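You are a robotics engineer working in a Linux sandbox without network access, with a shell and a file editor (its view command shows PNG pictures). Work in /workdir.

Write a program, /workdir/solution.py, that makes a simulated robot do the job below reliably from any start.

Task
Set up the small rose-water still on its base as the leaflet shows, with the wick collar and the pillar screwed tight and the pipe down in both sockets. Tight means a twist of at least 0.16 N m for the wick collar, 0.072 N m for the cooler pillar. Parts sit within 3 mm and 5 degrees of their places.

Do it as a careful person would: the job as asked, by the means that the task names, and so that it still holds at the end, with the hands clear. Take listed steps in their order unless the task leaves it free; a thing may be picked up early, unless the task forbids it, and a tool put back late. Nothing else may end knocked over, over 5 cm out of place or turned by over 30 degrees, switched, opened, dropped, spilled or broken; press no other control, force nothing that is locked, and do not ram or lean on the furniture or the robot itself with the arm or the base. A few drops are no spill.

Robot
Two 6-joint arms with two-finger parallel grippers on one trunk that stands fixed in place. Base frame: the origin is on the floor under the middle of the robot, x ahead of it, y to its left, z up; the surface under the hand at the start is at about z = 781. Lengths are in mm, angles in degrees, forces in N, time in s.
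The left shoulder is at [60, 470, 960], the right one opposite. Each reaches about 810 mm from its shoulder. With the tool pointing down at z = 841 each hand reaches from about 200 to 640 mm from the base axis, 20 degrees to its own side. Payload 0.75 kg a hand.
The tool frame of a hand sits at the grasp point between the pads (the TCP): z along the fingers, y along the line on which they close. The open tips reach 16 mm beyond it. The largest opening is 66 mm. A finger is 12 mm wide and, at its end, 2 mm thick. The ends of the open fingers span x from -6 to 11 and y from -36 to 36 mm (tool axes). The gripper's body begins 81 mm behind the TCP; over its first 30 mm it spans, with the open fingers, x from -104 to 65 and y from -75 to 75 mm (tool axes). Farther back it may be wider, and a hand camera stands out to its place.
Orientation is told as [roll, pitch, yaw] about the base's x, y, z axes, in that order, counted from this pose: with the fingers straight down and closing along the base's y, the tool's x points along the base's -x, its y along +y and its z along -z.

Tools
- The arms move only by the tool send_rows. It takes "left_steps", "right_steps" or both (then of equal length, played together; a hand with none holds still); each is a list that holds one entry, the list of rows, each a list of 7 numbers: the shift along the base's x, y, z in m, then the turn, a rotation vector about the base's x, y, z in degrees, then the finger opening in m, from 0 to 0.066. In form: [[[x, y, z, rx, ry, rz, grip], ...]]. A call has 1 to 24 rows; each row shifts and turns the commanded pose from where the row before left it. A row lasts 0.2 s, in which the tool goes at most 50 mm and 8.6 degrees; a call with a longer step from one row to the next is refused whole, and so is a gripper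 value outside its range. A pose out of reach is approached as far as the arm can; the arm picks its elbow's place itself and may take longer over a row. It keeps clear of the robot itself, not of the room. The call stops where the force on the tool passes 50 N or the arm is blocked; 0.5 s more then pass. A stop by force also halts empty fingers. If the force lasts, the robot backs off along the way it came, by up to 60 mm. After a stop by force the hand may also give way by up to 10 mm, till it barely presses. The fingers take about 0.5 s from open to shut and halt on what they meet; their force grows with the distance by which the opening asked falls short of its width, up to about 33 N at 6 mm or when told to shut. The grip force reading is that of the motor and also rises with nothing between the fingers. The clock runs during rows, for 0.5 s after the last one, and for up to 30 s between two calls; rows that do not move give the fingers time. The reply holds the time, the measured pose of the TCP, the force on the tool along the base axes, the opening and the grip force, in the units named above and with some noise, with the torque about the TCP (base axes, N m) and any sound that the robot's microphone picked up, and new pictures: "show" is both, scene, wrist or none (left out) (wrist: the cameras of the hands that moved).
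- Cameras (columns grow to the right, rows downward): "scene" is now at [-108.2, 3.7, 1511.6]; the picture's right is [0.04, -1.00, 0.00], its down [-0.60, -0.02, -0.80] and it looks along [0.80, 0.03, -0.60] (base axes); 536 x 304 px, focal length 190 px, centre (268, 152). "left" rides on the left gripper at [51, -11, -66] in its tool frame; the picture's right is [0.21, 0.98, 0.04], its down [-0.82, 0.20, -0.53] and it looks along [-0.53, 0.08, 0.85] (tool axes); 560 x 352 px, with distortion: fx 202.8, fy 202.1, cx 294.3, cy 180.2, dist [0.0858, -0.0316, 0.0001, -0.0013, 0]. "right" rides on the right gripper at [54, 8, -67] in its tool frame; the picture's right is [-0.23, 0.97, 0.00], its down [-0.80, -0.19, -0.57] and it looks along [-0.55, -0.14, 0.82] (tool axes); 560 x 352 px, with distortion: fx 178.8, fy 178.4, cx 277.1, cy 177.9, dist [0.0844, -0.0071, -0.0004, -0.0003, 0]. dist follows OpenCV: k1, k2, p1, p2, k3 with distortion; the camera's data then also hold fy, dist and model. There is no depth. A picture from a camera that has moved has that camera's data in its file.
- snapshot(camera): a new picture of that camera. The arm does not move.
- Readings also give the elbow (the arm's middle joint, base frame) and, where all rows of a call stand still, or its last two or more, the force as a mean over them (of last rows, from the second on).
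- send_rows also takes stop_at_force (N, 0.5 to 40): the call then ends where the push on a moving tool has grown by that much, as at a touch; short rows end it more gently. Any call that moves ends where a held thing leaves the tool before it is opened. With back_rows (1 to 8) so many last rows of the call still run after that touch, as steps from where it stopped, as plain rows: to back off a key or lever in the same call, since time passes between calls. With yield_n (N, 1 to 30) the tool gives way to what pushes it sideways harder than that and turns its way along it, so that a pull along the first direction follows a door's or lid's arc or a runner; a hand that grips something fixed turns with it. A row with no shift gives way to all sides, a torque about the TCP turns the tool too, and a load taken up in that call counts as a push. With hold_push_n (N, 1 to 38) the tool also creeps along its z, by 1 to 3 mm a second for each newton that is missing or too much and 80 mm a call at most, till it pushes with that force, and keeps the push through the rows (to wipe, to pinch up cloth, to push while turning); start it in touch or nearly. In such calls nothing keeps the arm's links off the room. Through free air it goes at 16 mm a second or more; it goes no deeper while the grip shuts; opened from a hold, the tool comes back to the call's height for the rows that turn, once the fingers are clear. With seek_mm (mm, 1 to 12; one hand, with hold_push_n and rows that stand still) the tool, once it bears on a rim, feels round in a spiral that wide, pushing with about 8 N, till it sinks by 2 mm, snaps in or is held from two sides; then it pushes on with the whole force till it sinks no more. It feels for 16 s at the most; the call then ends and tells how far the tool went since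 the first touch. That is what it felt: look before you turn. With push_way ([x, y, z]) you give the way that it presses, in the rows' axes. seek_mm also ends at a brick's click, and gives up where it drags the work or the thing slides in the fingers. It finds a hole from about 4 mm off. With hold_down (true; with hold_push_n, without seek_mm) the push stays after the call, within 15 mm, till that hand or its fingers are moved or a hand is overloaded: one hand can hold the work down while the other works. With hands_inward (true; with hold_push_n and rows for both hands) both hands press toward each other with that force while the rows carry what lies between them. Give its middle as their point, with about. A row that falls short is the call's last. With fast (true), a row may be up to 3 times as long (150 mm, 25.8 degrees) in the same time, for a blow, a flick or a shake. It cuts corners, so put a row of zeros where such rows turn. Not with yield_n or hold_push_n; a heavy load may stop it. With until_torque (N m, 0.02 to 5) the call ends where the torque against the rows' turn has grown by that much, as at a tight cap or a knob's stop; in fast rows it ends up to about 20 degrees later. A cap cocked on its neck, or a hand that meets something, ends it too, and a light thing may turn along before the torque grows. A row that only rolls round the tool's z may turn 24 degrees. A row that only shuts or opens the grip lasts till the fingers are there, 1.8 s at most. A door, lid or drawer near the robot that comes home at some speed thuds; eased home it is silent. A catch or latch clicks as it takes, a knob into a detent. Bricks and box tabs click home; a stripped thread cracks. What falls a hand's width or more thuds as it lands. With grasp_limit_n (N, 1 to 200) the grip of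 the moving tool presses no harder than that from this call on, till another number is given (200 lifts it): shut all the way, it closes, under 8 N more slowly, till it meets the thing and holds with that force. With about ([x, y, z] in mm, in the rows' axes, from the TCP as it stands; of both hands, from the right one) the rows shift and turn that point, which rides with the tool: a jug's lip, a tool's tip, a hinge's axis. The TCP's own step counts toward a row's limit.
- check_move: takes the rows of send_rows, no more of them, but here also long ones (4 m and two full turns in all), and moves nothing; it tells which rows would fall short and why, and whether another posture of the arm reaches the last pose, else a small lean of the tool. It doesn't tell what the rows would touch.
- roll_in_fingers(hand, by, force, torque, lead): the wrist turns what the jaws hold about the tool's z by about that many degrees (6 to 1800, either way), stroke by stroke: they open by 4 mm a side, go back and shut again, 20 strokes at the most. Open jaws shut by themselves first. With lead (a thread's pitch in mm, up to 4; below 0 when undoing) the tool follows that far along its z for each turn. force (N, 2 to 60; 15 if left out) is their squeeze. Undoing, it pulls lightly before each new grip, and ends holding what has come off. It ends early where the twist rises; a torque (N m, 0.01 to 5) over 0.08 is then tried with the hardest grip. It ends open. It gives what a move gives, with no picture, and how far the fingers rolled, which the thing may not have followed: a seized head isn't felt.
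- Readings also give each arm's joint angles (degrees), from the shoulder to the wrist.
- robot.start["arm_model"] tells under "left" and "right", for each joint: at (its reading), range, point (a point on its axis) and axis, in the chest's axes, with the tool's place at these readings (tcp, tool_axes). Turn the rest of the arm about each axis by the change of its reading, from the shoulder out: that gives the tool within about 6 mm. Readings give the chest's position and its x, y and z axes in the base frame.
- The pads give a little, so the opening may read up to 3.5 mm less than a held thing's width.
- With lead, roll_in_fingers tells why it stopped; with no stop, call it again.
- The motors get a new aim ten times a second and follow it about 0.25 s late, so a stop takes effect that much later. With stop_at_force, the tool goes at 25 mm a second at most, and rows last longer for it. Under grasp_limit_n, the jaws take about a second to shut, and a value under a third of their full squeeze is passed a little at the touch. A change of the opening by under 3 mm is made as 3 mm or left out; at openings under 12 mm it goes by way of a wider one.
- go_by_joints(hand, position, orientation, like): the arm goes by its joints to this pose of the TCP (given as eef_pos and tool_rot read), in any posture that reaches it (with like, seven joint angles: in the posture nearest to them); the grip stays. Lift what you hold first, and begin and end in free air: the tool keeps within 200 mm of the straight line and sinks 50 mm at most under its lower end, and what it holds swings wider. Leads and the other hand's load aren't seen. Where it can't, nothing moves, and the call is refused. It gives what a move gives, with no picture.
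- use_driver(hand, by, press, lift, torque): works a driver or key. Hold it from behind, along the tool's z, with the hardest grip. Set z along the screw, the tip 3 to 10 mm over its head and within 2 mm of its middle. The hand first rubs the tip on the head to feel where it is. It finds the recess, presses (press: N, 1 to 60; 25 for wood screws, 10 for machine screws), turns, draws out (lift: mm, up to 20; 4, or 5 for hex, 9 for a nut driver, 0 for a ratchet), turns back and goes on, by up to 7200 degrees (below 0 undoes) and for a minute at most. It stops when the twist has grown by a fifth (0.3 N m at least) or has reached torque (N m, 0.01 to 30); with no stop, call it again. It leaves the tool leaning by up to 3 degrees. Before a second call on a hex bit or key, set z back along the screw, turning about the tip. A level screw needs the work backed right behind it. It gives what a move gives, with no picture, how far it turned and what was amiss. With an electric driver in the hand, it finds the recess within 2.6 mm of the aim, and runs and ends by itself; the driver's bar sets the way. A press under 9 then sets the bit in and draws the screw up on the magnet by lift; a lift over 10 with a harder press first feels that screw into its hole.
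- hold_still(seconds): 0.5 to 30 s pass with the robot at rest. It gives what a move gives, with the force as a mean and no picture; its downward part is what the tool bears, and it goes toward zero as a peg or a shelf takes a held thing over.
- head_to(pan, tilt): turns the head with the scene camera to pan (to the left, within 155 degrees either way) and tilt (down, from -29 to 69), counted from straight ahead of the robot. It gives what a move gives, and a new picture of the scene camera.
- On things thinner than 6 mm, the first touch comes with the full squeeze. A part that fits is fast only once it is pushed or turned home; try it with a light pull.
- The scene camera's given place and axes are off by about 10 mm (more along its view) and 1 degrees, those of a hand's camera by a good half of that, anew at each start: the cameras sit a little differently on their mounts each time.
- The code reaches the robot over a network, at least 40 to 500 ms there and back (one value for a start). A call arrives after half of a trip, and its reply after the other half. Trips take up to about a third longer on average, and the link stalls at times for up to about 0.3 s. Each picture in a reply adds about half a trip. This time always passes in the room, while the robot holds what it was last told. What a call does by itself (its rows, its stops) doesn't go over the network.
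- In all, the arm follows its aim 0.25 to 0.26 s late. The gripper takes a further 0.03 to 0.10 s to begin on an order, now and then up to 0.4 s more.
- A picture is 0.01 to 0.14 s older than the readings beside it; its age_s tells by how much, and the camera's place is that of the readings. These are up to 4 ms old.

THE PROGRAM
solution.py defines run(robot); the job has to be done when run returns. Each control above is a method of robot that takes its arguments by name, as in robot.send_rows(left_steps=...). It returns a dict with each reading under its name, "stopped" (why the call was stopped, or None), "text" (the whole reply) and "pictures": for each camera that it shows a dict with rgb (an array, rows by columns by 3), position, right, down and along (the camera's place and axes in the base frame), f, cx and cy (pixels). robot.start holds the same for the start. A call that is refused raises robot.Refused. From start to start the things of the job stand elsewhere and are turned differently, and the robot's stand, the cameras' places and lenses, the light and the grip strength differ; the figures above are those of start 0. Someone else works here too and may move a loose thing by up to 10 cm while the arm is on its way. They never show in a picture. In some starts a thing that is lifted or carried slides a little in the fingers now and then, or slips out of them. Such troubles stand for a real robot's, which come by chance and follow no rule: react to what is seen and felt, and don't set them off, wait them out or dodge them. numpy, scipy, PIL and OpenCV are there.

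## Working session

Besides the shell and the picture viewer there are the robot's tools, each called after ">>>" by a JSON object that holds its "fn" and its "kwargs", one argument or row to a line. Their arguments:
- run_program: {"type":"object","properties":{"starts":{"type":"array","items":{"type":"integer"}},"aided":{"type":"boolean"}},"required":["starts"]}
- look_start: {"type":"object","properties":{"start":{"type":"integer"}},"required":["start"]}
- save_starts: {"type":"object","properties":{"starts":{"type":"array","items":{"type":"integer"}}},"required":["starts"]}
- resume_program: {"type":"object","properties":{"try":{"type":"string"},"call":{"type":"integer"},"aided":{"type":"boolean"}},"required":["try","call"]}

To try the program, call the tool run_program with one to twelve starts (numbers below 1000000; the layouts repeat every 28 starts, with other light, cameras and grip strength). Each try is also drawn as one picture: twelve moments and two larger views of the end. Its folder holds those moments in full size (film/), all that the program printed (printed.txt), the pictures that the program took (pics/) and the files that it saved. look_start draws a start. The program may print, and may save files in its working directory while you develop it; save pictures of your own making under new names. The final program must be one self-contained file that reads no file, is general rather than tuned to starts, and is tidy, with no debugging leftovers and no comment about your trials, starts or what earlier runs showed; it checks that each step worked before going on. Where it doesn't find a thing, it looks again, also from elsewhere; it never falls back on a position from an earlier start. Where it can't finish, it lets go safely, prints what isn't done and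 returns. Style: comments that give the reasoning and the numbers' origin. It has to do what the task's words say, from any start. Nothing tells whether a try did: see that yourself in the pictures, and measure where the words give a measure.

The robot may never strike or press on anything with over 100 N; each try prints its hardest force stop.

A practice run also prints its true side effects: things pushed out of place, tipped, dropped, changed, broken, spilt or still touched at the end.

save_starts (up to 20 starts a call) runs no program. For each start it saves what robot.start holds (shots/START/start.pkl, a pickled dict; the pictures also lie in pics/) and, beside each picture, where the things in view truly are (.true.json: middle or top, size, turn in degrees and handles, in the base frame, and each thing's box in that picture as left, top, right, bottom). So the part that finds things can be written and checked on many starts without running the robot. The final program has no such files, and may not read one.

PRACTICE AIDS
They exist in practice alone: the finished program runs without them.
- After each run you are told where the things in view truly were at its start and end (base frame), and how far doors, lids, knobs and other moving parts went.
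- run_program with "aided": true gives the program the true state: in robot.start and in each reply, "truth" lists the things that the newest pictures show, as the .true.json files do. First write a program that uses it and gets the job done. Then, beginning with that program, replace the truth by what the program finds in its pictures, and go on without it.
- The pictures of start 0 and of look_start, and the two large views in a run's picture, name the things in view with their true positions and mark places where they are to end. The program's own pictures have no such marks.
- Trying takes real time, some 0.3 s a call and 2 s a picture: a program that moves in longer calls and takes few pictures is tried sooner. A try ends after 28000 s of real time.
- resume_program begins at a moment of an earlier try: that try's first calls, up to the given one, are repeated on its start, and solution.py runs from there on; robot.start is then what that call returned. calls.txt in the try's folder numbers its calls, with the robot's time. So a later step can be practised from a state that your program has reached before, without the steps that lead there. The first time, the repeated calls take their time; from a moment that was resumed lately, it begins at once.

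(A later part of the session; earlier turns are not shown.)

View /workdir/dev/m1.png

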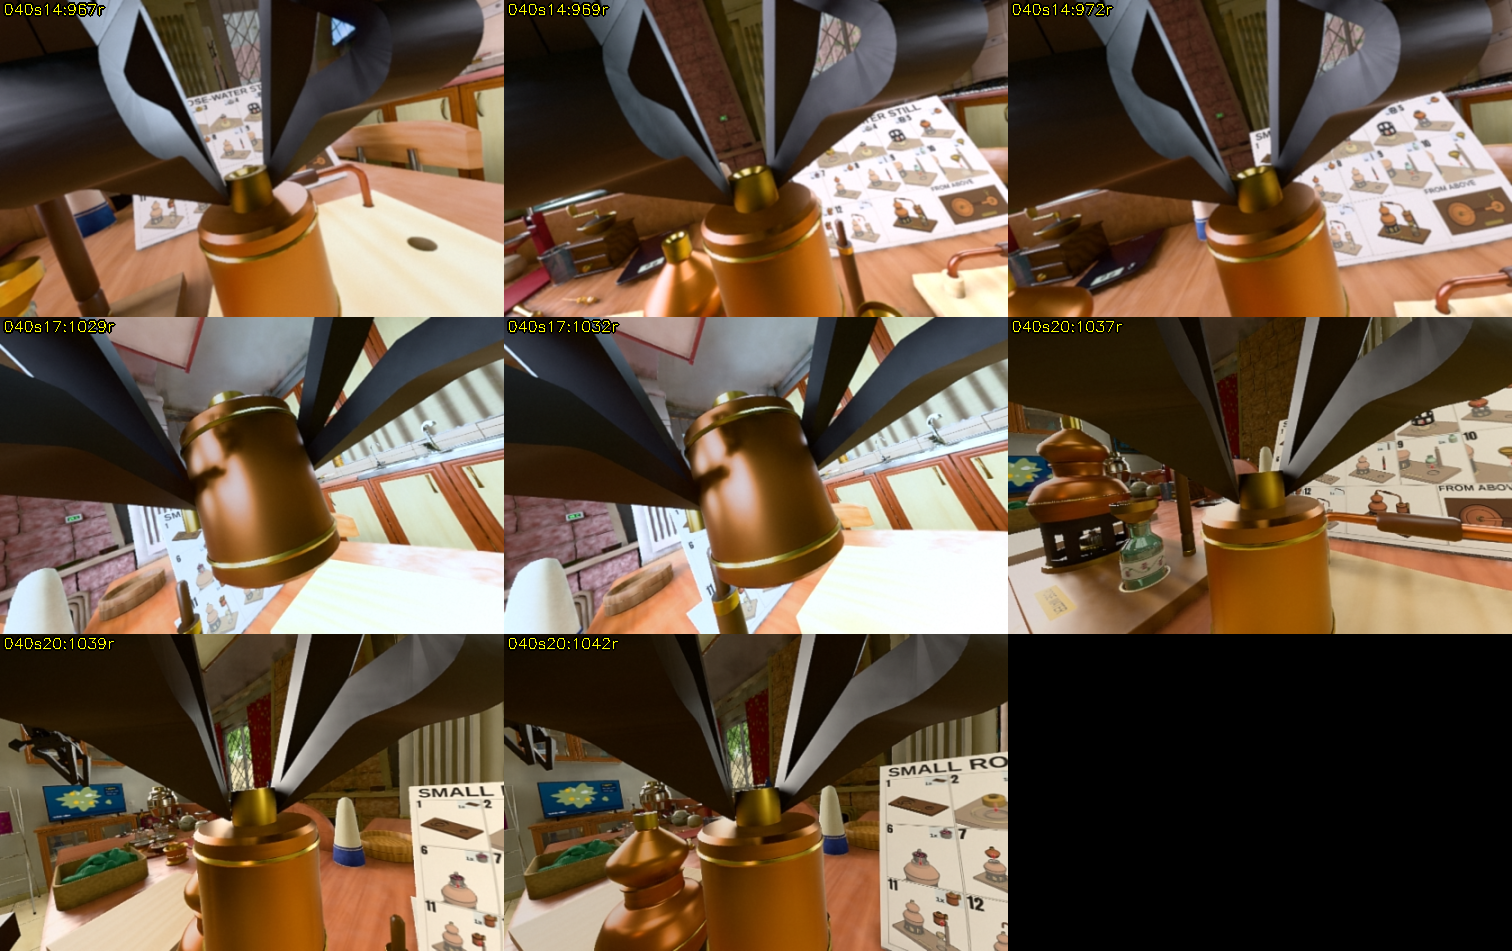

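```bash
cd /workdir; for s in 17 20; do echo "== $s"; awk '/seat drum/{f=1} f{print}' runs/040_start$s/dbg.txt | awk '/^   down/{printf "%s/%s|%s ", $(NF-4),$(NF-3),$NF; d=1; next} {if(d)print ""; d=0} /TRUE|FAIL|^==|^drum|SOUND|grip/{print}' | tr -d '[]' | cut -c1-330 | head -60; done
```

```text
== 17
== seat drum call 993 t 1456.5
drum 33.9 ('left', 22, 55), ('right', 57, 65)
   grip 21.9 21.8 33.3
   grip 55.5 57.0 33.0
     TRUE 1036 drum -1.3 -3.1 36.3 yaw 3 tilt 1 base 471,-31,-85
0.9/35.4|3.3 0.5/32.7|-0.6 0.5/32.4|2.2 0.3/31.6|2.7 0.7/31.2|2.7 0.7/31.1|4.2 31./|5.7 0.3/30.7|4.9 0.3/30.6|4.7 0.4/30.4|5.5 
     TRUE 1052 drum -2.2 -2.  36.3 yaw 3 tilt 1 base 471,-31,-85
32./|0.7 0.6/31.8|5.4 0.3/31.7|2.3 0.6/31.4|2.1 0.7/31.2|3.6 0.8/30.9|6.3 0.7/30.4|3.8 29./|6.0 0.9/28.5|7.6 3.7/17.4|0.5 3.9/16.9|10.0 
     TRUE 1068 drum -0.3 -3.2 36.3 yaw 3 tilt 2 base 471,-31,-85
0.4/34.5|2.7 33./|3.5 0.6/29.2|0.9 1./29.1|3.5 1.1/28.9|3.1 1.1/28.8|3.2 1.1/28.2|4.7 1.4/26.7|5.4 1.4/24.5|4.8 2.3/17.1|4.5 2.3/16.1|10.7 2.5/16.2|13.7 2.3/16.3|5.2 2.2/16.1|11.1 
     TRUE 1089 drum  1.9 -1.4 16.3 yaw 1 tilt 5 base 471,-31,-85
     TRUE 1091 drum  1.9 -1.4 16.3 yaw 1 tilt 5 base 471,-31,-85
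     TRUE 1094 drum  1.9 -1.4 16.3 yaw 1 tilt 5 base 471,-31,-85
FAIL drum the drum does not sit right 1094
== recover drum call 1094 t 1609.7
== seat drum call 1139 t 1688.0
drum 0.2 ('right', 22, 20)
   grip 21.9 21.8 32.4
     TRUE 1160 drum  1.8 -2.4 36.3 yaw -3 tilt 0 base 471,-31,-85
0.2/32.8|4.0 0.4/29.6|4.1 1./26.4|4.8 0.7/21.2|5.0 15./|3.1 12./|4.1 0.2/8.6|3.8 0.1/5.9|-0.6 0.4/5.1|4.3 0.4/4.8|9.5 0.4/4.8|9.1 
     TRUE 1177 drum -2.1 -1.   5.3 yaw -4 tilt 3 base 471,-31,-85
     TRUE 1180 drum -2.1 -1.   5.3 yaw -4 tilt 3 base 471,-31,-85
     TRUE 1183 drum -2.1 -1.   5.3 yaw -4 tilt 3 base 471,-31,-85
FAIL drum the drum does not sit right 1183
== recover drum call 1183 t 1762.3
== seat drum call 1230 t 1841.6
     TRUE 1233 drum -2.1 -1.   5.3 yaw -4 tilt 3 base 471,-31,-85
     TRUE 1235 drum -2.1 -1.   5.3 yaw -4 tilt 3 base 471,-31,-85
     TRUE 1237 drum -2.1 -1.   5.3 yaw -4 tilt 3 base 471,-31,-85
drum 0.2 ('right', 22, 20)
   grip 21.9 21.8 33.2
     TRUE 1258 drum  1.8 -2.4 31.3 yaw -4 tilt 0 base 471,-31,-85
1.9/30.1|5.0 1.1/29.3|5.3 1./29.1|1.1 0.4/28.8|-2.0 0.3/28.5|6.0 0.5/27.3|5.3 0.5/23.6|3.5 0.3/14.7|4.1 0.2/9.8|4.5 0.2/8.4|10.8 0.5/7.8|16.2 0.6/7.7|16.0 0.5/7.6|9.7 
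     TRUE 1278 drum -0.1 -1.2  8.3 yaw -2 tilt 3 base 471,-31,-85
     TRUE 1281 drum -0.1 -1.2  8.3 yaw -2 tilt 3 base 471,-31,-85
     TRUE 1284 drum -0.1 -1.2  8.3 yaw -2 tilt 3 base 471,-31,-85
FAIL drum the drum does not sit right 1284
== recover drum call 1284 t 1937.5
== seat drum call 1329 t 2016.7
     TRUE 1332 drum -0.1 -1.2  8.3 yaw -2 tilt 3 base 471,-31,-85
     TRUE 1335 drum -0.1 -1.2  8.3 yaw -2 tilt 3 base 471,-31,-85
     TRUE 1338 drum -0.1 -1.2  8.3 yaw -2 tilt 3 base 471,-31,-85
drum 0.2 ('right', 22, 20)
   grip 21.6 21.8 32.9
     TRUE 1359 drum  3.8 -2.5 32.3 yaw -8 tilt 1 base 471,-31,-85
33./|3.3 0.3/32.6|-0.7 0.3/32.6|0.8 0.6/32.5|9.7 
     TRUE 1369 drum  3.8 -2.5 32.3 yaw -8 tilt 1 base 471,-31,-85
2.8/33.3|11.7 2.4/32.8|10.8 0.6/29.4|12.5 28./|14.4 1.1/27.9|14.7 1.2/28.4|-2.7 1.3/28.4|-1.8 0.9/27.2|13.5 0.8/24.8|14.8 0.4/24.5|16.4 0.5/24.4|2.0 0.3/24.5|2.4 0.4/24.4|5.6 0.3/24.5|9.1 
     TRUE 1390 drum  4.8 -2.6 32.3 yaw -12 tilt 1 base 471,-31,-85
0.5/34.8|2.6 1.7/34.8|4.0 0.7/34.3|-5.2 34./|15.8 34./|-4.0 0.4/33.5|16.5 0.5/32.5|8.0 1.2/30.3|17.1 0.5/29.4|15.6 0.6/28.3|18.1 0.2/28.1|16.8 0.4/28.1|1.2 0.7/27.8|20.3 
FAIL drum a move would leave the right arm's reach 1405
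== recover drum call 1405 t 2122.1
     TRUE 1414 drum  170.9  -43.3 -102.7 yaw -101 tilt 29 base 471,-31,-85
0.2/10.8|3.2 0.3/9.5|1.9 1.2/7.4|3.6 0.3/4.4|2.0 0.1/4.3|5.6 0.2/4.2|5.8 0.3/4.2|8.0 0.3/4.2|10.3 
== seat drum call 1471 t 2223.4
drum 0.4 ('right', 22, 25)
   grip 22.2 21.8 33.1
     TRUE 1496 drum  1.8 -2.4 34.3 yaw -6 tilt 1 base 471,-31,-85
2.1/30.7|3.4 1.3/30.7|3.7 0.5/30.3|-1.0 0.3/30.3|2.1 2.6/28.9|-2.6 29./|3.7 2.6/28.7|5.4 1.2/27.7|-0.2 26./|5.7 1.1/20.5|4.0 0.5/12.7|13.3 0.6/12.3|14.0 0.6/12.1|2.4 12./|11.0 
     TRUE 1517 drum -2.1 -1.  12.3 yaw -4 tilt 4 base 471,-31,-85
== 20
== seat drum call 1026 t 1372.6
drum 4.1 ('right', 21, 50)
   grip 20.9 21.0 33.4
     TRUE 1046 drum -0.4 -3.9 34.9 yaw 0 tilt 1 base 542,57,-73
1./31.7|-4.5 1.4/27.4|3.2 0.6/27.4|-0.3 27./|2.0 1.2/26.8|1.2 26./|3.2 1./23.2|6.4 19./|4.3 0.7/15.5|-0.3 13./|4.7 0.8/12.1|11.3 0.6/12.1|10.2 0.7/12.1|2.3 12./|4.9 0.8/11.7|14.9 
     TRUE 1067 drum  0.5 -1.  12.9 yaw -1 tilt 4 base 541,57,-73
     TRUE 1070 drum  0.5 -1.  12.9 yaw -1 tilt 4 base 541,57,-73
     TRUE 1072 drum  0.5 -1.  12.9 yaw -1 tilt 4 base 541,57,-73
FAIL drum the drum does not sit right 1072
== recover drum call 1072 t 1432.7
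== seat drum call 1119 t 1509.2
drum 1.4 ('right', 21, 50)
   grip 21.7 21.0 33.4
     TRUE 1142 drum -0.  -3.6 33.9 yaw -1 tilt 0 base 541,56,-74
1.4/30.1|0.0 1./30.2|2.2 1./29.6|-3.9 1.3/29.5|4.5 1./29.3|4.1 0.8/27.1|4.8 0.5/26.3|6.6 0.3/23.7|7.6 22./|7.5 1./18.1|3.2 0.7/13.9|6.6 0.8/14.3|8.4 1.4/14.3|6.2 14./|7.4 1.1/13.8|10.6 
     TRUE 1163 drum -1.1 -0.1 14.9 yaw -3 tilt 5 base 540,56,-74
     TRUE 1165 drum -1.1 -0.1 14.9 yaw -3 tilt 5 base 540,56,-74
     TRUE 1168 drum -1.1 -0.1 14.9 yaw -3 tilt 5 base 540,56,-74
FAIL drum the drum does not sit right 1168
== recover drum call 1168 t 1585.0
== seat drum call 1216 t 1661.4
drum 6.2 ('left', 21, 60)
   grip 21.7 21.0 33.0
     TRUE 1236 drum -1.7 -2.1 29.9 yaw -1 tilt 1 base 540,56,-74
0.1/29.8|3.1 0.4/29.9|-0.2 1.1/29.5|2.8 0.9/27.3|3.2 1.4/26.2|5.4 1.2/23.5|4.6 1.2/23.2|1.4 1.2/23.1|-0.4 1.2/22.8|4.6 1.3/21.6|1.5 1.2/20.1|5.0 0.4/14.9|2.3 0.4/14.6|7.4 0.5/14.5|0.2 0.9/13.3|7.7 1.4/11.9|7.8 1.4/11.7|9.5 0.7/11.5|5.7 0.5/11.3|10.5 
     TRUE 1261 drum -1.1 -0.1 10.9 yaw -3 tilt 4 base 540,56,-74
     TRUE 1263 drum -1.1 -0.1 10.9 yaw -3 tilt 4 base 540,56,-74
     TRUE 1265 drum -1.1 -0.1 10.9 yaw -3 tilt 4 base 540,56,-74
FAIL drum the drum does not sit right 1265
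== recover drum call 1265 t 1734.5
== seat drum call 1312 t 1808.3
     TRUE 1315 drum -1.1 -0.1 10.9 yaw -3 tilt 4 base 540,56,-74
     TRUE 1317 drum -1.1 -0.1 10.9 yaw -3 tilt 4 base 540,56,-74
     TRUE 1320 drum -1.1 -0.1 10.9 yaw -3 tilt 4 base 540,56,-74
drum 1.3 ('right', 21, 50)
   grip 21.7 21.0 32.9
     TRUE 1343 drum -2.2 -4.  31.9 yaw 1 tilt 2 base 540,56,-74
0.9/31.7|2.5 0.3/31.6|4.5 0.3/31.6|1.7 0.5/31.7|-5.4 0.4/31.6|-1.6 0.4/31.7|1.7 0.3/31.6|-0.9 
     TRUE 1356 drum -1.9 -3.  34.9 yaw 1 tilt 2 base 540,56,-74
0.5/31.1|4.1 2.4/28.1|5.0 2.4/25.3|9.4 2.3/24.8|8.3 23./|9.5 1.6/16.4|10.3 2.1/12.7|4.3 12./|7.7 1.4/12.1|2.3 12./|3.4 1.3/11.9|6.9 1.3/11.9|9.6 
     TRUE 1374 drum  -43.2 -355.8 -656.1 yaw -21 tilt 139 base 544,57,-73
SOUND 1375 thud, thud, thud, thud
FAIL drum something was heard to fall 1375
== recover drum call 1375 t 1901.5
== seat drum call 1423 t 1981.0
FAIL drum the drum is nowhere to be seen 1423
== recover drum call 1423 t 1981.0
== seat drum call 1469 t 2081.3
drum 57.6 ('left', 55, 90)
FAIL drum the drum is not where it was 1471
== end  call 1472 t 2120.4
```

```bash
cd /workdir; for r in 040_start2 040_start3 040_start5 040_start24 039_start13 039_start18 034_start4 034_start9; do echo "== $r"; awk '/seat drum/{f=1} /seat pipe/{f=0} f{print}' runs/$r/dbg.txt | awk '/^   down/{printf "%s/%s|%s ", $(NF-4),$(NF-3),$NF; d=1; next} {if(d)print ""; d=0} /TRUE|FAIL|^drum|SOUND/{print}' | tr -d '[]' | cut -c1-260 | head -12; done
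```

```text
== 040_start2
drum 16.4 ('left', 21, 65)
     TRUE 1232 drum -0.9 -2.1 35.4 yaw -1 tilt 1 base 542,33,-77
0.9/33.2|-1.5 0.8/28.9|-0.5 1.3/22.3|1.7 1.8/15.1|1.6 1.2/14.6|2.1 1./13.2|0.8 1.6/9.2|2.1 1.7/9.1|4.6 1.6/8.9|4.5 1.4/8.7|5.2 0.7/7.8|4.4 1.6/7.2|4.8 4./|2.5 1.2/1.2|6.5 1./|7.5 
     TRUE 1253 drum -1.4  0.1 -0.6 yaw -3 tilt 2 base 542,33,-77
== 040_start3
drum 1.6 ('right', 21, 40)
     TRUE 855 drum  0.5 -2.  33.6 yaw 0 tilt 1 base 519,71,-101
1.4/30.7|4.1 29./|3.2 0.8/27.7|3.5 2./27.|4.7 1.5/22.8|3.9 1.7/15.6|5.0 1.7/11.9|3.0 1.5/11.1|4.5 1.5/7.7|4.5 1.6/5.8|4.3 1.7/4.4|4.9 2./|4.8 1.3/-0.5|2.3 
     TRUE 874 drum  1.1  0.2 -0.4 yaw 1 tilt 2 base 519,71,-101
== 040_start5
drum 0.7 ('right', 22, 30)
     TRUE 873 drum -2.3 -1.5 35.  yaw 6 tilt 0 base 521,36,-109
33./|5.0 33./|0.3 1.3/31.4|10.5 1.2/30.6|1.7 1.2/30.7|7.4 1.1/30.4|10.9 
     TRUE 886 drum  0.9 -1.4 36.  yaw 0 tilt 0 base 521,36,-109
1.4/28.5|2.0 1.9/24.7|1.6 20./|1.7 1.3/15.3|1.6 1.2/7.1|2.0 6./|0.5 1.1/5.2|2.8 1.6/4.5|-10.3 2./|4.9 1.4/1.6|3.3 
     TRUE 902 drum  0.2  0.4 -1.  yaw 0 tilt 2 base 521,36,-109
== 040_start24
drum 31.8 ('left', 22, 30), ('right', 57, 90)
     TRUE 1020 drum  2.   0.5 37.3 yaw 1 tilt 1 base 503,-27,-110
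0.2/32.9|0.2 30./|0.4 0.5/30.1|0.0 0.4/28.4|0.4 0.4/26.5|0.3 0.7/23.7|0.4 0.5/19.5|1.0 0.4/15.3|1.6 0.1/9.3|1.7 0.1/7.6|1.5 0.3/6.2|2.3 0.2/4.1|3.0 0.3/1.5|2.3 0.2/-0.2|1.5 
     TRUE 1041 drum 0.7 1.1 0.3 yaw 1 tilt 2 base 503,-27,-110
== 039_start13
drum 9.1 ('right', 22, 55)
     TRUE 1049 drum -0.6  0.1 34.8 yaw 3 tilt 1 base 558,108,-87
0.7/33.3|-0.6 0.2/32.2|3.4 0.5/29.6|0.0 0.8/28.6|4.9 3.7/23.5|10.2 5.7/20.1|10.5 12./|7.5 5.1/8.6|7.8 3./|6.7 1./1.5|6.6 5.2/-2.3|5.6 
FAIL drum the drum has slipped out of the fingers 1061
drum 31.2 ('left', 57, 90), ('right', 22, 55)
FAIL drum the left arm has no free way 1107
drum 31.8 ('left', 57, 90), ('right', 22, 60)
FAIL drum the left arm has no free way 1153
drum 30.4 ('left', 57, 90), ('right', 22, 55)
FAIL drum the left arm has no free way 1199
drum 31.7 ('left', 57, 90), ('right', 22, 60)
FAIL drum the left arm has no free way 1271
== 039_start18
drum 34.4 ('right', 21, 40), ('left', 56, 90)
     TRUE 1006 drum -2.7 -0.6 32.6 yaw 0 tilt 1 base 467,12,95
0.9/30.3|0.5 27./|1.1 1.2/22.3|0.2 1.3/16.1|0.7 1./12.|1.9 1.1/8.2|1.6 0.6/7.4|2.6 0.8/4.3|3.5 0.8/1.7|2.8 0.4/0.3|3.9 
     TRUE 1023 drum -0.6  0.3 -0.4 yaw -1 tilt 2 base 467,12,95
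== 034_start4
drum 33.4 ('left', 21, 40), ('right', 55, 85)
     TRUE 636 drum  0.5  0.9 35.7 yaw 0 tilt 1 base 478,-94,-89
0.9/33.6|2.1 0.3/31.6|0.9 0.8/29.3|1.6 0.5/26.8|2.3 0.9/25.7|5.8 1./25.6|7.3 1./25.6|7.3 0.9/15.7|0.3 0.6/8.1|1.3 0.8/4.9|1.6 0.7/2.9|1.9 0.6/1.2|2.6 0.5/-0.2|2.3 
     TRUE 653 drum  0.5 -0.1 -0.3 yaw 1 tilt 2 base 478,-94,-89
== 034_start9
drum 4.3 ('right', 21, 45)
     TRUE 675 drum  1.9  0.2 34.  yaw 0 tilt 0 base 584,1,-73
0.8/33.2|-0.3 0.8/27.5|1.9 1.1/27.2|0.9 0.1/27.1|-6.6 0.5/28.3|-4.5 0.2/28.4|-3.1 0.1/25.1|-8.7 0.1/19.7|1.6 0.3/10.9|1.3 0.7/7.9|1.5 0.3/5.4|1.6 3./|2.0 0.2/3.1|2.1 2./|-0.2 0.7/1.7|2.8 
     TRUE 694 drum  0.6 -0.5  0.  yaw 0 tilt 2 base 584,1,-73
```

```bash
cd /workdir; cat src/h_plan.py
```

```text
# ======================================================================================
# Planning holds
# ======================================================================================

BEARINGS = np.arange(0.0, 360.0, 10.0)
SLACK = 14.0        # how much wider than a part the fingers open round it
HANDOVER = 14.0     # what passing a part to the other hand costs, in the units of strain()
RELAY = 28.0        # and what it costs to stand it on the table for the other hand
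MASSES = {"pot": 0.6, "ring": 0.55, "drum": 0.45, "head": 0.4}      # in kg, by how the shoulder sags; the rest is light
BETWEEN = np.array([420.0, 0.0])      # a spot that both hands reach with ease


class Grip:
    """A round section of a part that the pads can take: its width, the height down to which the fingertips
    may go, and how far they pass its axis. The frame's z is the section's axis."""

    def __init__(self, width, low, beyond, frame=np.eye(4), aside=0.0, tilts=(0, 70), cost=0.0):
        self.width, self.low, self.beyond, self.frame, self.aside, self.cost = width, low, beyond, frame, aside, cost
        self.tilts = np.outer([1, -1], np.arange(tilts[0], tilts[1] + 1, 5.0)).ravel()

    def tools(self, scale):
        """The tool's poses in the part's frame, for each tilt all the bearings."""
        bearing, tilt = (x.ravel() for x in np.meshgrid(BEARINGS, self.tilts))
        lean = np.radians(np.abs(tilt))
        height = scale * self.low + np.maximum(self.beyond * np.cos(lean) + 3.5 * np.sin(lean), 5)    # tips are 7 wide
        return (pose(scale * self.frame[:3, 3], self.frame[:3, :3] @ about(2, bearing))
                @ pose(np.multiply.outer(height, UP) + [0, scale * self.aside, 0], about(1, -tilt) @ TOOL_DOWN)
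                @ pose(self.beyond * UP - np.where(tilt[:, None] == 0, PAD * UP, PAD)))


UPSIDE_DOWN = pose(rot=about(0, 180))
GRIPS = {
    "base": [Grip(3.5, BASE_TOP + 2.5, 5, pose([*BURNER_WELL, 0]), side * 52.5, (0, 55)) for side in (-1, 1)],   # its brass rim
    "burner": [Grip(50, 10.5, 9, tilts=(0, 90)), Grip(50, -15, 9, UPSIDE_DOWN, tilts=(55, 90)),
               Grip(28.6, 28, 8, cost=3)],       # its neck, or later the collar on it
    "collar": [Grip(28.6, 2.5, 8), Grip(28.6, -11, 8, UPSIDE_DOWN)],
    "ring": [Grip(4, low, 10, frame, side * 46.8, (0, 60), cost)
             for side in (-1, 1) for low, frame, cost in ((51, np.eye(4), 0), (57, np.eye(4), 3), (-15, UPSIDE_DOWN, 0))],
    "pot": [Grip(56, 69.5, 10, tilts=(0, 80))],
    "basket": [Grip(11.2, 47, 8), Grip(41.4, -20, 8, UPSIDE_DOWN, tilts=(50, 90), cost=3)],
    "head": [Grip(21.4, 65.5, 10), Grip(45.4, -8.5, 6, UPSIDE_DOWN, cost=5)],
    "pillar": [Grip(16.6, 100, 12, tilts=(0, 90)), Grip(16.6, 60, 12, tilts=(50, 90)),
               Grip(16.6, 70, 4, tilts=(50, 120), cost=8)],
    "bottle": [Grip(40, 24, 11, tilts=(0, 90)), Grip(21, 61, 9, cost=4), Grip(40, -20, 11, UPSIDE_DOWN)],
    "funnel": [Grip(41.4, 28, 9, tilts=(0, 90)), Grip(11.8, -14, 8, UPSIDE_DOWN, tilts=(0, 80)),
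               Grip(41.4, -39, 6, UPSIDE_DOWN, tilts=(20, 115), cost=5)]
              + [Grip(1.5, 30, 8, aside=side * 20.2, cost=12) for side in (-1, 1)],       # its wall
    "drum": [Grip(21.4, 73, 9), Grip(56, 40, 12, tilts=(0, 90), cost=2)],
    "pipe": [Grip(17.4, along - 5, beyond, pose([0, 0, PIPE_HEIGHT], about(1, 90)), tilts=(40, 140), cost=cost)
             for along, beyond, cost in ((3, 10, 0), (-17, 10, 5), (17, 10, 4), (-10, 5, 12), (10, 5, 12))],
}


def strain(q):
    """How awkward a posture is: a stretched elbow, a straight or twisted wrist and joints near their ends count."""
    over = np.maximum(np.stack([52 - q[..., 2], 35 - q[..., 4], q[..., 4] - 105, q[..., 1] - 55,
                                (np.abs(q[..., 3]) - 25) / 4, (np.abs(q[..., 5]) - 60) / 8], -1), 0)
    return np.where(within_limits(q), (over ** 2).sum(-1) / 60, np.inf)


def burden(q, load):
    """What the moment on the shoulder costs. With the masses of the arm itself, it lifts 1.34 kg m but not 1.41."""
    elbow, wrist, tool = forward("right", q * [0, 1, 1, 1, 1, 1])
    levers = (np.stack([elbow, wrist, tool[..., :3, 3]], -2) - shoulder("right"))[..., 0] / 1000
    return (np.maximum(levers @ [0.87, 0.83, 0.44 + MASSES.get(load and load.name, 0.1)] - 1.25, 0) / 0.03) ** 2


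def stand_off(tool, distance=55.0, rise=0.5):
    """The tool drawn back and up, along the faces of its pads."""
    return tool @ pose(distance * unit(rise * tool[..., 2, :3] * [1, 0, 1] - UP))


def swung(hold, angles, pitch=0.0):
    """The tool's poses in a part's frame as it screws about the part's axis."""
    return pose(np.multiply.outer(angles, UP) * pitch / 360, about(2, angles)) @ hold


def tool_costs(room, tools, widths, lift=0.0, rise=0.5):
    """The cost of each pose of a tool that has to open there, draw back, and go straight up by `lift`."""
    q = room.arm.joints_for(np.stack([tools, moved(tools, lift * UP), stand_off(tools, 25, rise), stand_off(tools, rise=rise)]))
    costs = strain(q[:2]).mean(0) + burden(q[0], room.load)
    # The camera sees what is under a thing only from the lower side of a leaning hand.
    costs += np.where(within_limits(q).all(0), 8 * np.maximum(tools[:, 2, 0], 0), np.inf)
    for width in np.unique(widths):
        some = np.nonzero(np.isfinite(costs) & (widths == width))[0]
        if len(some):
            balls = tool_balls(min(width + SLACK, FULL_OPENING))
            body, tips = (room.clearance(q[:, some], part, 15).min(0)
                          for part in (balls[balls[:, 2] < -10], balls[balls[:, 2] >= -10]))
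            # Where the hand comes within its own error of something, it may brush that: a last resort.
            brush = np.maximum(np.maximum(3 - body, 1.5 - 3 * tips), 0)
            costs[some] += (15 - body) ** 2 / 12 + np.maximum(5 - tips, 0) + np.where(brush < 4, 20 * brush, np.inf)
    return costs


class Holds:
    """All ways to hold one thing, as flat arrays: the tool's pose in its frame, the width, a cost.
    If a hand has the thing already, that hold comes first."""

    def __init__(self, thing, holder=None):
        self.thing = thing
        kinds = [(grip.tools(thing.scale), grip.width * thing.scale, grip.cost) for grip in GRIPS[thing.name]]
        if holder:
            kinds.insert(0, (swung(holder.hold, BEARINGS), holder.gap, 0.0))
        skin, costs = cKDTree(thing.scale * thing.shape.skin), []
        for tools, width, cost in kinds:
            # The thing may touch the hand nowhere but at the pads.
            balls = tool_balls(width + 6)
            touch = skin.query(transform(tools, balls[:, :3]), distance_upper_bound=50)[0] < balls[:, 3]
            costs.append(np.where(touch.any(1), np.inf, cost + 2 * (1 - tools[:, 2, 2] ** 2)))
        if holder:
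            costs[0][:] = 0
        self.tools, self.cost = np.vstack([kind[0] for kind in kinds]), np.concatenate(costs)
        self.widths = np.concatenate([np.full(len(tools), width) for tools, width, _ in kinds])

    def costs_at(self, room, frame, lift, any_bearing=False):
        costs = tool_costs(room, frame @ self.tools, self.widths, lift)
        return np.repeat(costs.reshape(-1, len(BEARINGS)).min(1), len(BEARINGS)) if any_bearing else costs

    def hand_balls(self, index):
        """The hand at these holds, with its fingers both shut and open."""
        widths, kind = np.unique(self.widths[index], return_inverse=True)
        balls = np.array([np.vstack([tool_balls(width), tool_balls(width + SLACK)[len(HAND_BALLS):]]) for width in widths])
        return transform(self.tools[index], balls[kind, :, :3]), balls[0, :, 3]

    def chain(self, take, put):
        """The cheapest sequence of (arm, hold) from taking the thing to putting it, with up to two handovers.
        `take` and `put` give each arm's cost for each hold."""
        best, lowest = [], np.inf
        for count in (1, 2, 3):
            for arm in take:
                arms = [arm, arm.other, arm][:count]
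                costs = np.tile(self.cost, (count, 1))
                costs[0] += take[arm]
                costs[-1] += put[arms[-1]] + (count - 1) * HANDOVER
                if costs.min(1).sum() >= lowest or any(arm.load not in (None, self.thing) for arm in arms):
                    continue
                odds = np.exp((costs.min(1, keepdims=True) - costs) / 8)
                tries = np.array([RANDOM.choice(len(row), 150000, p=row / row.sum()) for row in odds])
                apart = angle_between(self.tools[tries[1:], :3, 2], self.tools[tries[:-1], :3, 2])
                totals = np.take_along_axis(costs, tries, 1).sum(0) + np.maximum(120 - apart, 0).sum(0) / 4
                for some in np.split(np.argsort(totals + RANDOM.uniform(0, 4, len(totals)))[:20000], 100):
                    if totals[some].mean() + 5 > lowest:
                        break
                    for first, second in zip(tries[:, some], tries[1:, some]):
                        gap = ball_gap(self.hand_balls(first), self.hand_balls(second))
                        totals[some] += np.where(gap > 4, np.maximum(12 - gap, 0), np.inf)
                    if totals[some].min() < lowest:
                        best, lowest = list(zip(arms, tries[:, some[totals[some].argmin()]])), totals[some].min()
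        return best, lowest


def meeting_place(scene, thing, hands, lean):
    """A frame in the air for a thing, leaning by `lean` at the most, that suits all (arm, hold, width) of `hands`.
    It is low and well over the table, in case of a slip."""
    count = 20000
    spots = RANDOM.uniform([scene.front, -160, scene.table + 60], [scene.front + 220, 160, scene.table + 350], (count, 3))
    tilts = np.degrees(np.arccos(RANDOM.uniform(np.cos(np.radians(lean)), 1, count)))
    rots = about(2, RANDOM.uniform(0, 360, count)) @ about(1, tilts) @ about(2, RANDOM.uniform(0, 360, count))
    frames = pose(spots, rots) @ pose(-thing.scale * thing.shape.middle)
    costs = (spots[:, 2] - scene.table) / 50 + tilts / 60 + np.maximum(scene.front + 70 - spots[:, 0], 0) / 20
    some = np.argsort(costs + sum(strain(arm.joints_for(frames @ tool)) for arm, tool, _ in hands))[:800]
    frames, costs = frames[some], costs[some]
    for arm, tool, width in hands:
        room = Room(scene, arm, thing, PARKED)
        costs += tool_costs(room, frames @ tool, width, rise=0)
        alive = np.isfinite(costs)
        if not alive.any():
            raise Failure(f"the hands can meet nowhere with the {thing.name}")
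        balls = np.vstack([tool_balls(width), load_balls(thing, thing.frame @ tool)])
        costs[alive] += 40 - room.clearance(arm.joints_for(frames[alive] @ tool), balls, 40)
    dbg("  meet", costs.min().round(1), spots[some][costs.argmin()].round(), tilts[some][costs.argmin()].round())
    return frames[costs.argmin()], costs.min()


def allowed_lean(thing):
    """Vessels with something in them stay about upright."""
    return 35 if thing.name in ("burner", "pot", "basket") and thing.frame[2, 2] > 0.75 else 180


def plan_passage(scene, arms, thing, put):
    """The list of (arm, hold, width) by which a thing gets into a hold for which put(holds, room) gives a low cost."""
    holder = next((arm for arm in arms if arm.load is thing), None)
    holds = Holds(thing, holder)
    rooms = {arm: Room(scene, arm, thing, PARKED) for arm in arms}
    if holder:
        take = {arm: np.full(len(holds.cost), np.inf) for arm in arms}
        take[holder][0] = 0
    else:
        take = {arm: holds.costs_at(rooms[arm], thing.frame, 40) for arm in arms}
    put = {arm: put(holds, rooms[arm]) for arm in arms}
    best, lowest = None, np.inf
    for attempt in range(10):
        chain, cost = holds.chain(take, put)
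        hands = [(arm, holds.tools[index], holds.widths[index]) for arm, index in chain]
        with suppress(Failure):
            cost += sum(meeting_place(scene, thing, pair, allowed_lean(thing))[1] for pair in zip(hands, hands[1:]))
            if cost < lowest:
                best, lowest = hands, cost
        if len(chain) < 2 or lowest < 45 + 20 * attempt:
            break
        # The next attempt is steered toward other tilts.
        for _, index in chain:
            holds.cost += 3 * (norm(holds.tools[:, 2, :3] - holds.tools[index, 2, :3]) < 0.25)
    if best is None:
        raise Failure(f"no hand can bring the {thing.name} to its place")
    dbg(thing.name, round(lowest, 1), [(a.hand, round(w), round(angle_between(t[:3, 2], -UP))) for a, t, w in best])
    return best


def best_stroke(costs):
    """For each row of holds the run of bearings that gives the longest clockwise stroke for its strain.
    Returns, by the hold that a stroke starts at, its price and its length."""
    rows, spans = costs.reshape(-1, len(BEARINGS)), np.arange(2, 25)
    worst = np.maximum.accumulate([np.roll(rows, k, 1).ravel() for k in range(spans[-1] + 1)])
    prices = worst[spans] + 150 / spans[:, None]
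    return prices.min(0), BEARINGS[spans[prices.argmin(0)]]


def plan_strokes(scene, arms, thing, rise):
    """The arm, the hold at which its strokes begin, the width there, and the length of a stroke."""
    holds, plans = Holds(thing), []
    for arm in arms:
        room = Room(scene, arm, thing, None if arm.other.load else PARKED)
        costs = np.maximum(*(tool_costs(room, thing.frame @ pose(-sunk * UP) @ holds.tools, holds.widths, rise=rise)
                             for sunk in (0, max(scene.misfit(thing.name)[1], 0))))
        # In the air the part can be turned to the hand, which then only has to roll.
        prices, spans = best_stroke(costs + holds.cost * (1 if rise else 20))
        index = prices.argmin()
        plans.append((prices[index], arm, holds.tools[index], holds.widths[index], spans[index]))
    price, *plan = min(plans, key=lambda plan: plan[0])
    dbg("  strokes", round(price, 1), plan[0].hand, angle_between(plan[1][:3, 2], -UP).round(), plan[1][2, 3].round(), plan[3])
    if not np.isfinite(price):
        raise Failure(f"no hand has room to turn the {thing.name}")
    return plan


def hold_like(arm, width, tilt, leeway=40):
    """Costs for plan_passage() that ask for this arm (or any), a section of about this width, and about this tilt."""
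    return lambda holds, room: np.where((arm in (None, room.arm)) & (np.abs(holds.widths - width) < 12),
                                        (angle_between(holds.tools[:, :3, 2], -UP) - tilt) ** 2 / leeway, np.inf)


def direct_cost(scene, arm, thing, put):
    """What it costs one arm to take a thing with a hold that also serves put()."""
    holds, room = Holds(thing), Room(scene, arm, thing, PARKED)
    return (holds.cost + holds.costs_at(room, thing.frame, 40) + put(holds, room)).min()


def hold_for(frame, lift):
    """Costs for plan_passage() that ask for a hold with which the thing can be let down into this frame."""
    return lambda holds, room: holds.costs_at(room, frame, lift, holds.thing.shape.round)


def resting_places(scene, thing):
    """Frames in which a thing can rest clear of the others, and their costs. Upright and between the arms is best."""
    count, size = 6000, thing.scale * thing.shape.radius
    stances = np.array([np.eye(3)] * 4 * (thing.name not in HOLE_DEPTHS) + lying_turns(thing.shape))
    rots = about(2, RANDOM.uniform(0, 360, count)) @ stances[RANDOM.integers(len(stances), size=count)]
    spots = RANDOM.normal(BETWEEN, [60, 120], (count, 2))
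    low, high = (scene.ground(spots, side * size) for side in (-1, 1))
    middles = high - (thing.scale * (thing.shape.edge[::5] - thing.shape.middle) @ rots[:, 2].T).min(0)[:, None] * UP
    skins = cKDTree(np.vstack([scene.clutter] + [other.at(other.shape.skin[::5]) for other in scene.others(thing)]))
    free = (low[:, 2] == high[:, 2]) & (skins.query(middles)[0] > size + 15) & (spots[:, 0] > scene.front + 20)
    costs = 40 * (rots[:, 2, 2] < 0.99) + norm(spots - BETWEEN) / 5
    return (pose(middles, rots) @ pose(-thing.scale * thing.shape.middle))[free], costs[free]


def vantage(scene, arm, tool, mouth):
    """A pose near that of `tool` from which the camera sees the mouth of a seat past the fingers and their load."""
    shifts = RANDOM.uniform([-100, -100, 0], [100, 100, 70], (200, 3)) * np.linspace(0, 1, 200)[:, None] ** 0.5
    tools, load = moved(tool, shifts), arm.load
    rim = transform(mouth, about(2, BEARINGS[::3]) @ [25, 0, 0])
    # Fingers and load keep their places in the picture, so the last picture tells what they would hide.
    points = transform(arm.view.tool @ inverse(tools), rim).reshape(-1, 3)
    triangles = transform(arm.view.tool @ load.local, load.scale * load.shape.triangles)
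    seen = (arm.view.sees(points) & ~hidden(arm.view.eye, points, triangles)).reshape(len(tools), -1).mean(1)
    q = arm.joints_for(tools)
    costs = strain(q) + burden(q, load) + norm(shifts) / 10 - 40 * seen
    alive = np.isfinite(costs)
    if alive.any():
        costs[alive] -= 4 * Room(scene, arm).clearance(q[alive], hand_and_load(arm))
    dbg("   vantage", shifts[costs.argmin()].round(), seen[0].round(1), seen[costs.argmin()].round(1))
    return tools[costs.argmin()]


def lookout(scene, arm, thing, eyes):
    """A posture from which the camera has a near and clear view of a thing, from another side than these eyes."""
    q = RANDOM.uniform([0, -25, 35, -70, 25, -120], [85, 55, 135, 70, 110, 120], (20000, 6))
    cameras = true_tool(arm.hand, arm.errors, q) @ inverse(arm.view.tool) @ arm.view.frame
    points = thing.at(RANDOM.choice(thing.shape.skin, 16))
    seen = arm.view.sees(transform(arm.view.frame @ inverse(cameras), points))
    ways = cameras[:, :3, 3] - thing.middle
    apart = np.min([angle_between(ways, eye - thing.middle) for eye in eyes], 0)
    # Heights show best from the side; the rim of a seat hides least from above.
    costs = (norm(ways) / 8 + np.maximum(60 - apart, 0) / 3 + np.abs(angle_between(ways, thing.frame[:3, 2]) - 60) / 4
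             + np.maximum(angle_between(-ways, cameras[:, :3, 2]) - 25, 0) / 3 - 40 * seen.mean(1))
    some = np.argsort(costs)[:600]
    some = some[Room(scene, arm).clearance(q[some], tool_balls(arm.opening), 40) > 35][:20]
    if not len(some):
        raise Failure(f"there is no place to see the {thing.name} from")
    triangles = np.vstack([other.at(other.shape.triangles) for other in scene.others(thing) if other.carrier]
                          + [np.zeros((0, 3, 3))])
    return q[min(some, key=lambda k: costs[k] + 40 * hidden(cameras[k, :3, 3], points, triangles).mean())]


def far_reach(base, frames):
    """By how much the stud and the burner's well lie too far from the shoulders on their sides, with the base in these
    frames. At 700 mm a hand can turn the pillar by 80 degrees a stroke, at 760 mm hardly at all."""
    stud, well = (transform(frames, base.scale * np.array([[*spot, 0]]))[..., 0, :2] for spot in (STUD, BURNER_WELL))
    near_stud, near_well = (shoulder(hand)[:2] for hand in HANDS[::1 if base.frame[1, 0] > 0 else -1])
    return np.maximum(norm(stud - near_stud) - 700, norm(well - near_well) - 670)


def nearer_place(scene):
    """A frame for the base that is easier to reach. It stays well within the 50 mm and 30 degrees that are allowed."""
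    base, count = scene.things["base"], 1500
    shifts = about(2, RANDOM.uniform(0, 360, count))[..., 0] * np.linspace(0, 1, count)[:, None] ** 0.5 * 32
    yaws = RANDOM.uniform(-14, 14, count) * (np.arange(count) > 0)
    frames = moved(base.frame, shifts) @ pose(rot=about(2, yaws))
    rim = np.clip(about(2, np.arange(0, 360, 3)) @ [200, 0, 0], [*-BASE_HALF, 10], [*BASE_HALF, 10])
    rims = transform(frames, base.scale * rim)
    skins = cKDTree(np.vstack([scene.clutter] + [other.at(other.shape.skin[::5]) for other in scene.others(base)]))
    gaps = np.min([skins.query(rims, distance_upper_bound=40)[0] - 25] + [board.distance(rims) for board in scene.boards], 0)
    costs = np.maximum(far_reach(base, frames), 0) + norm(shifts) / 8 + np.abs(yaws) / 3
    return frames[np.where(gaps.min(1) >= min(gaps[0].min(), 6), costs, np.inf).argmin()]
```

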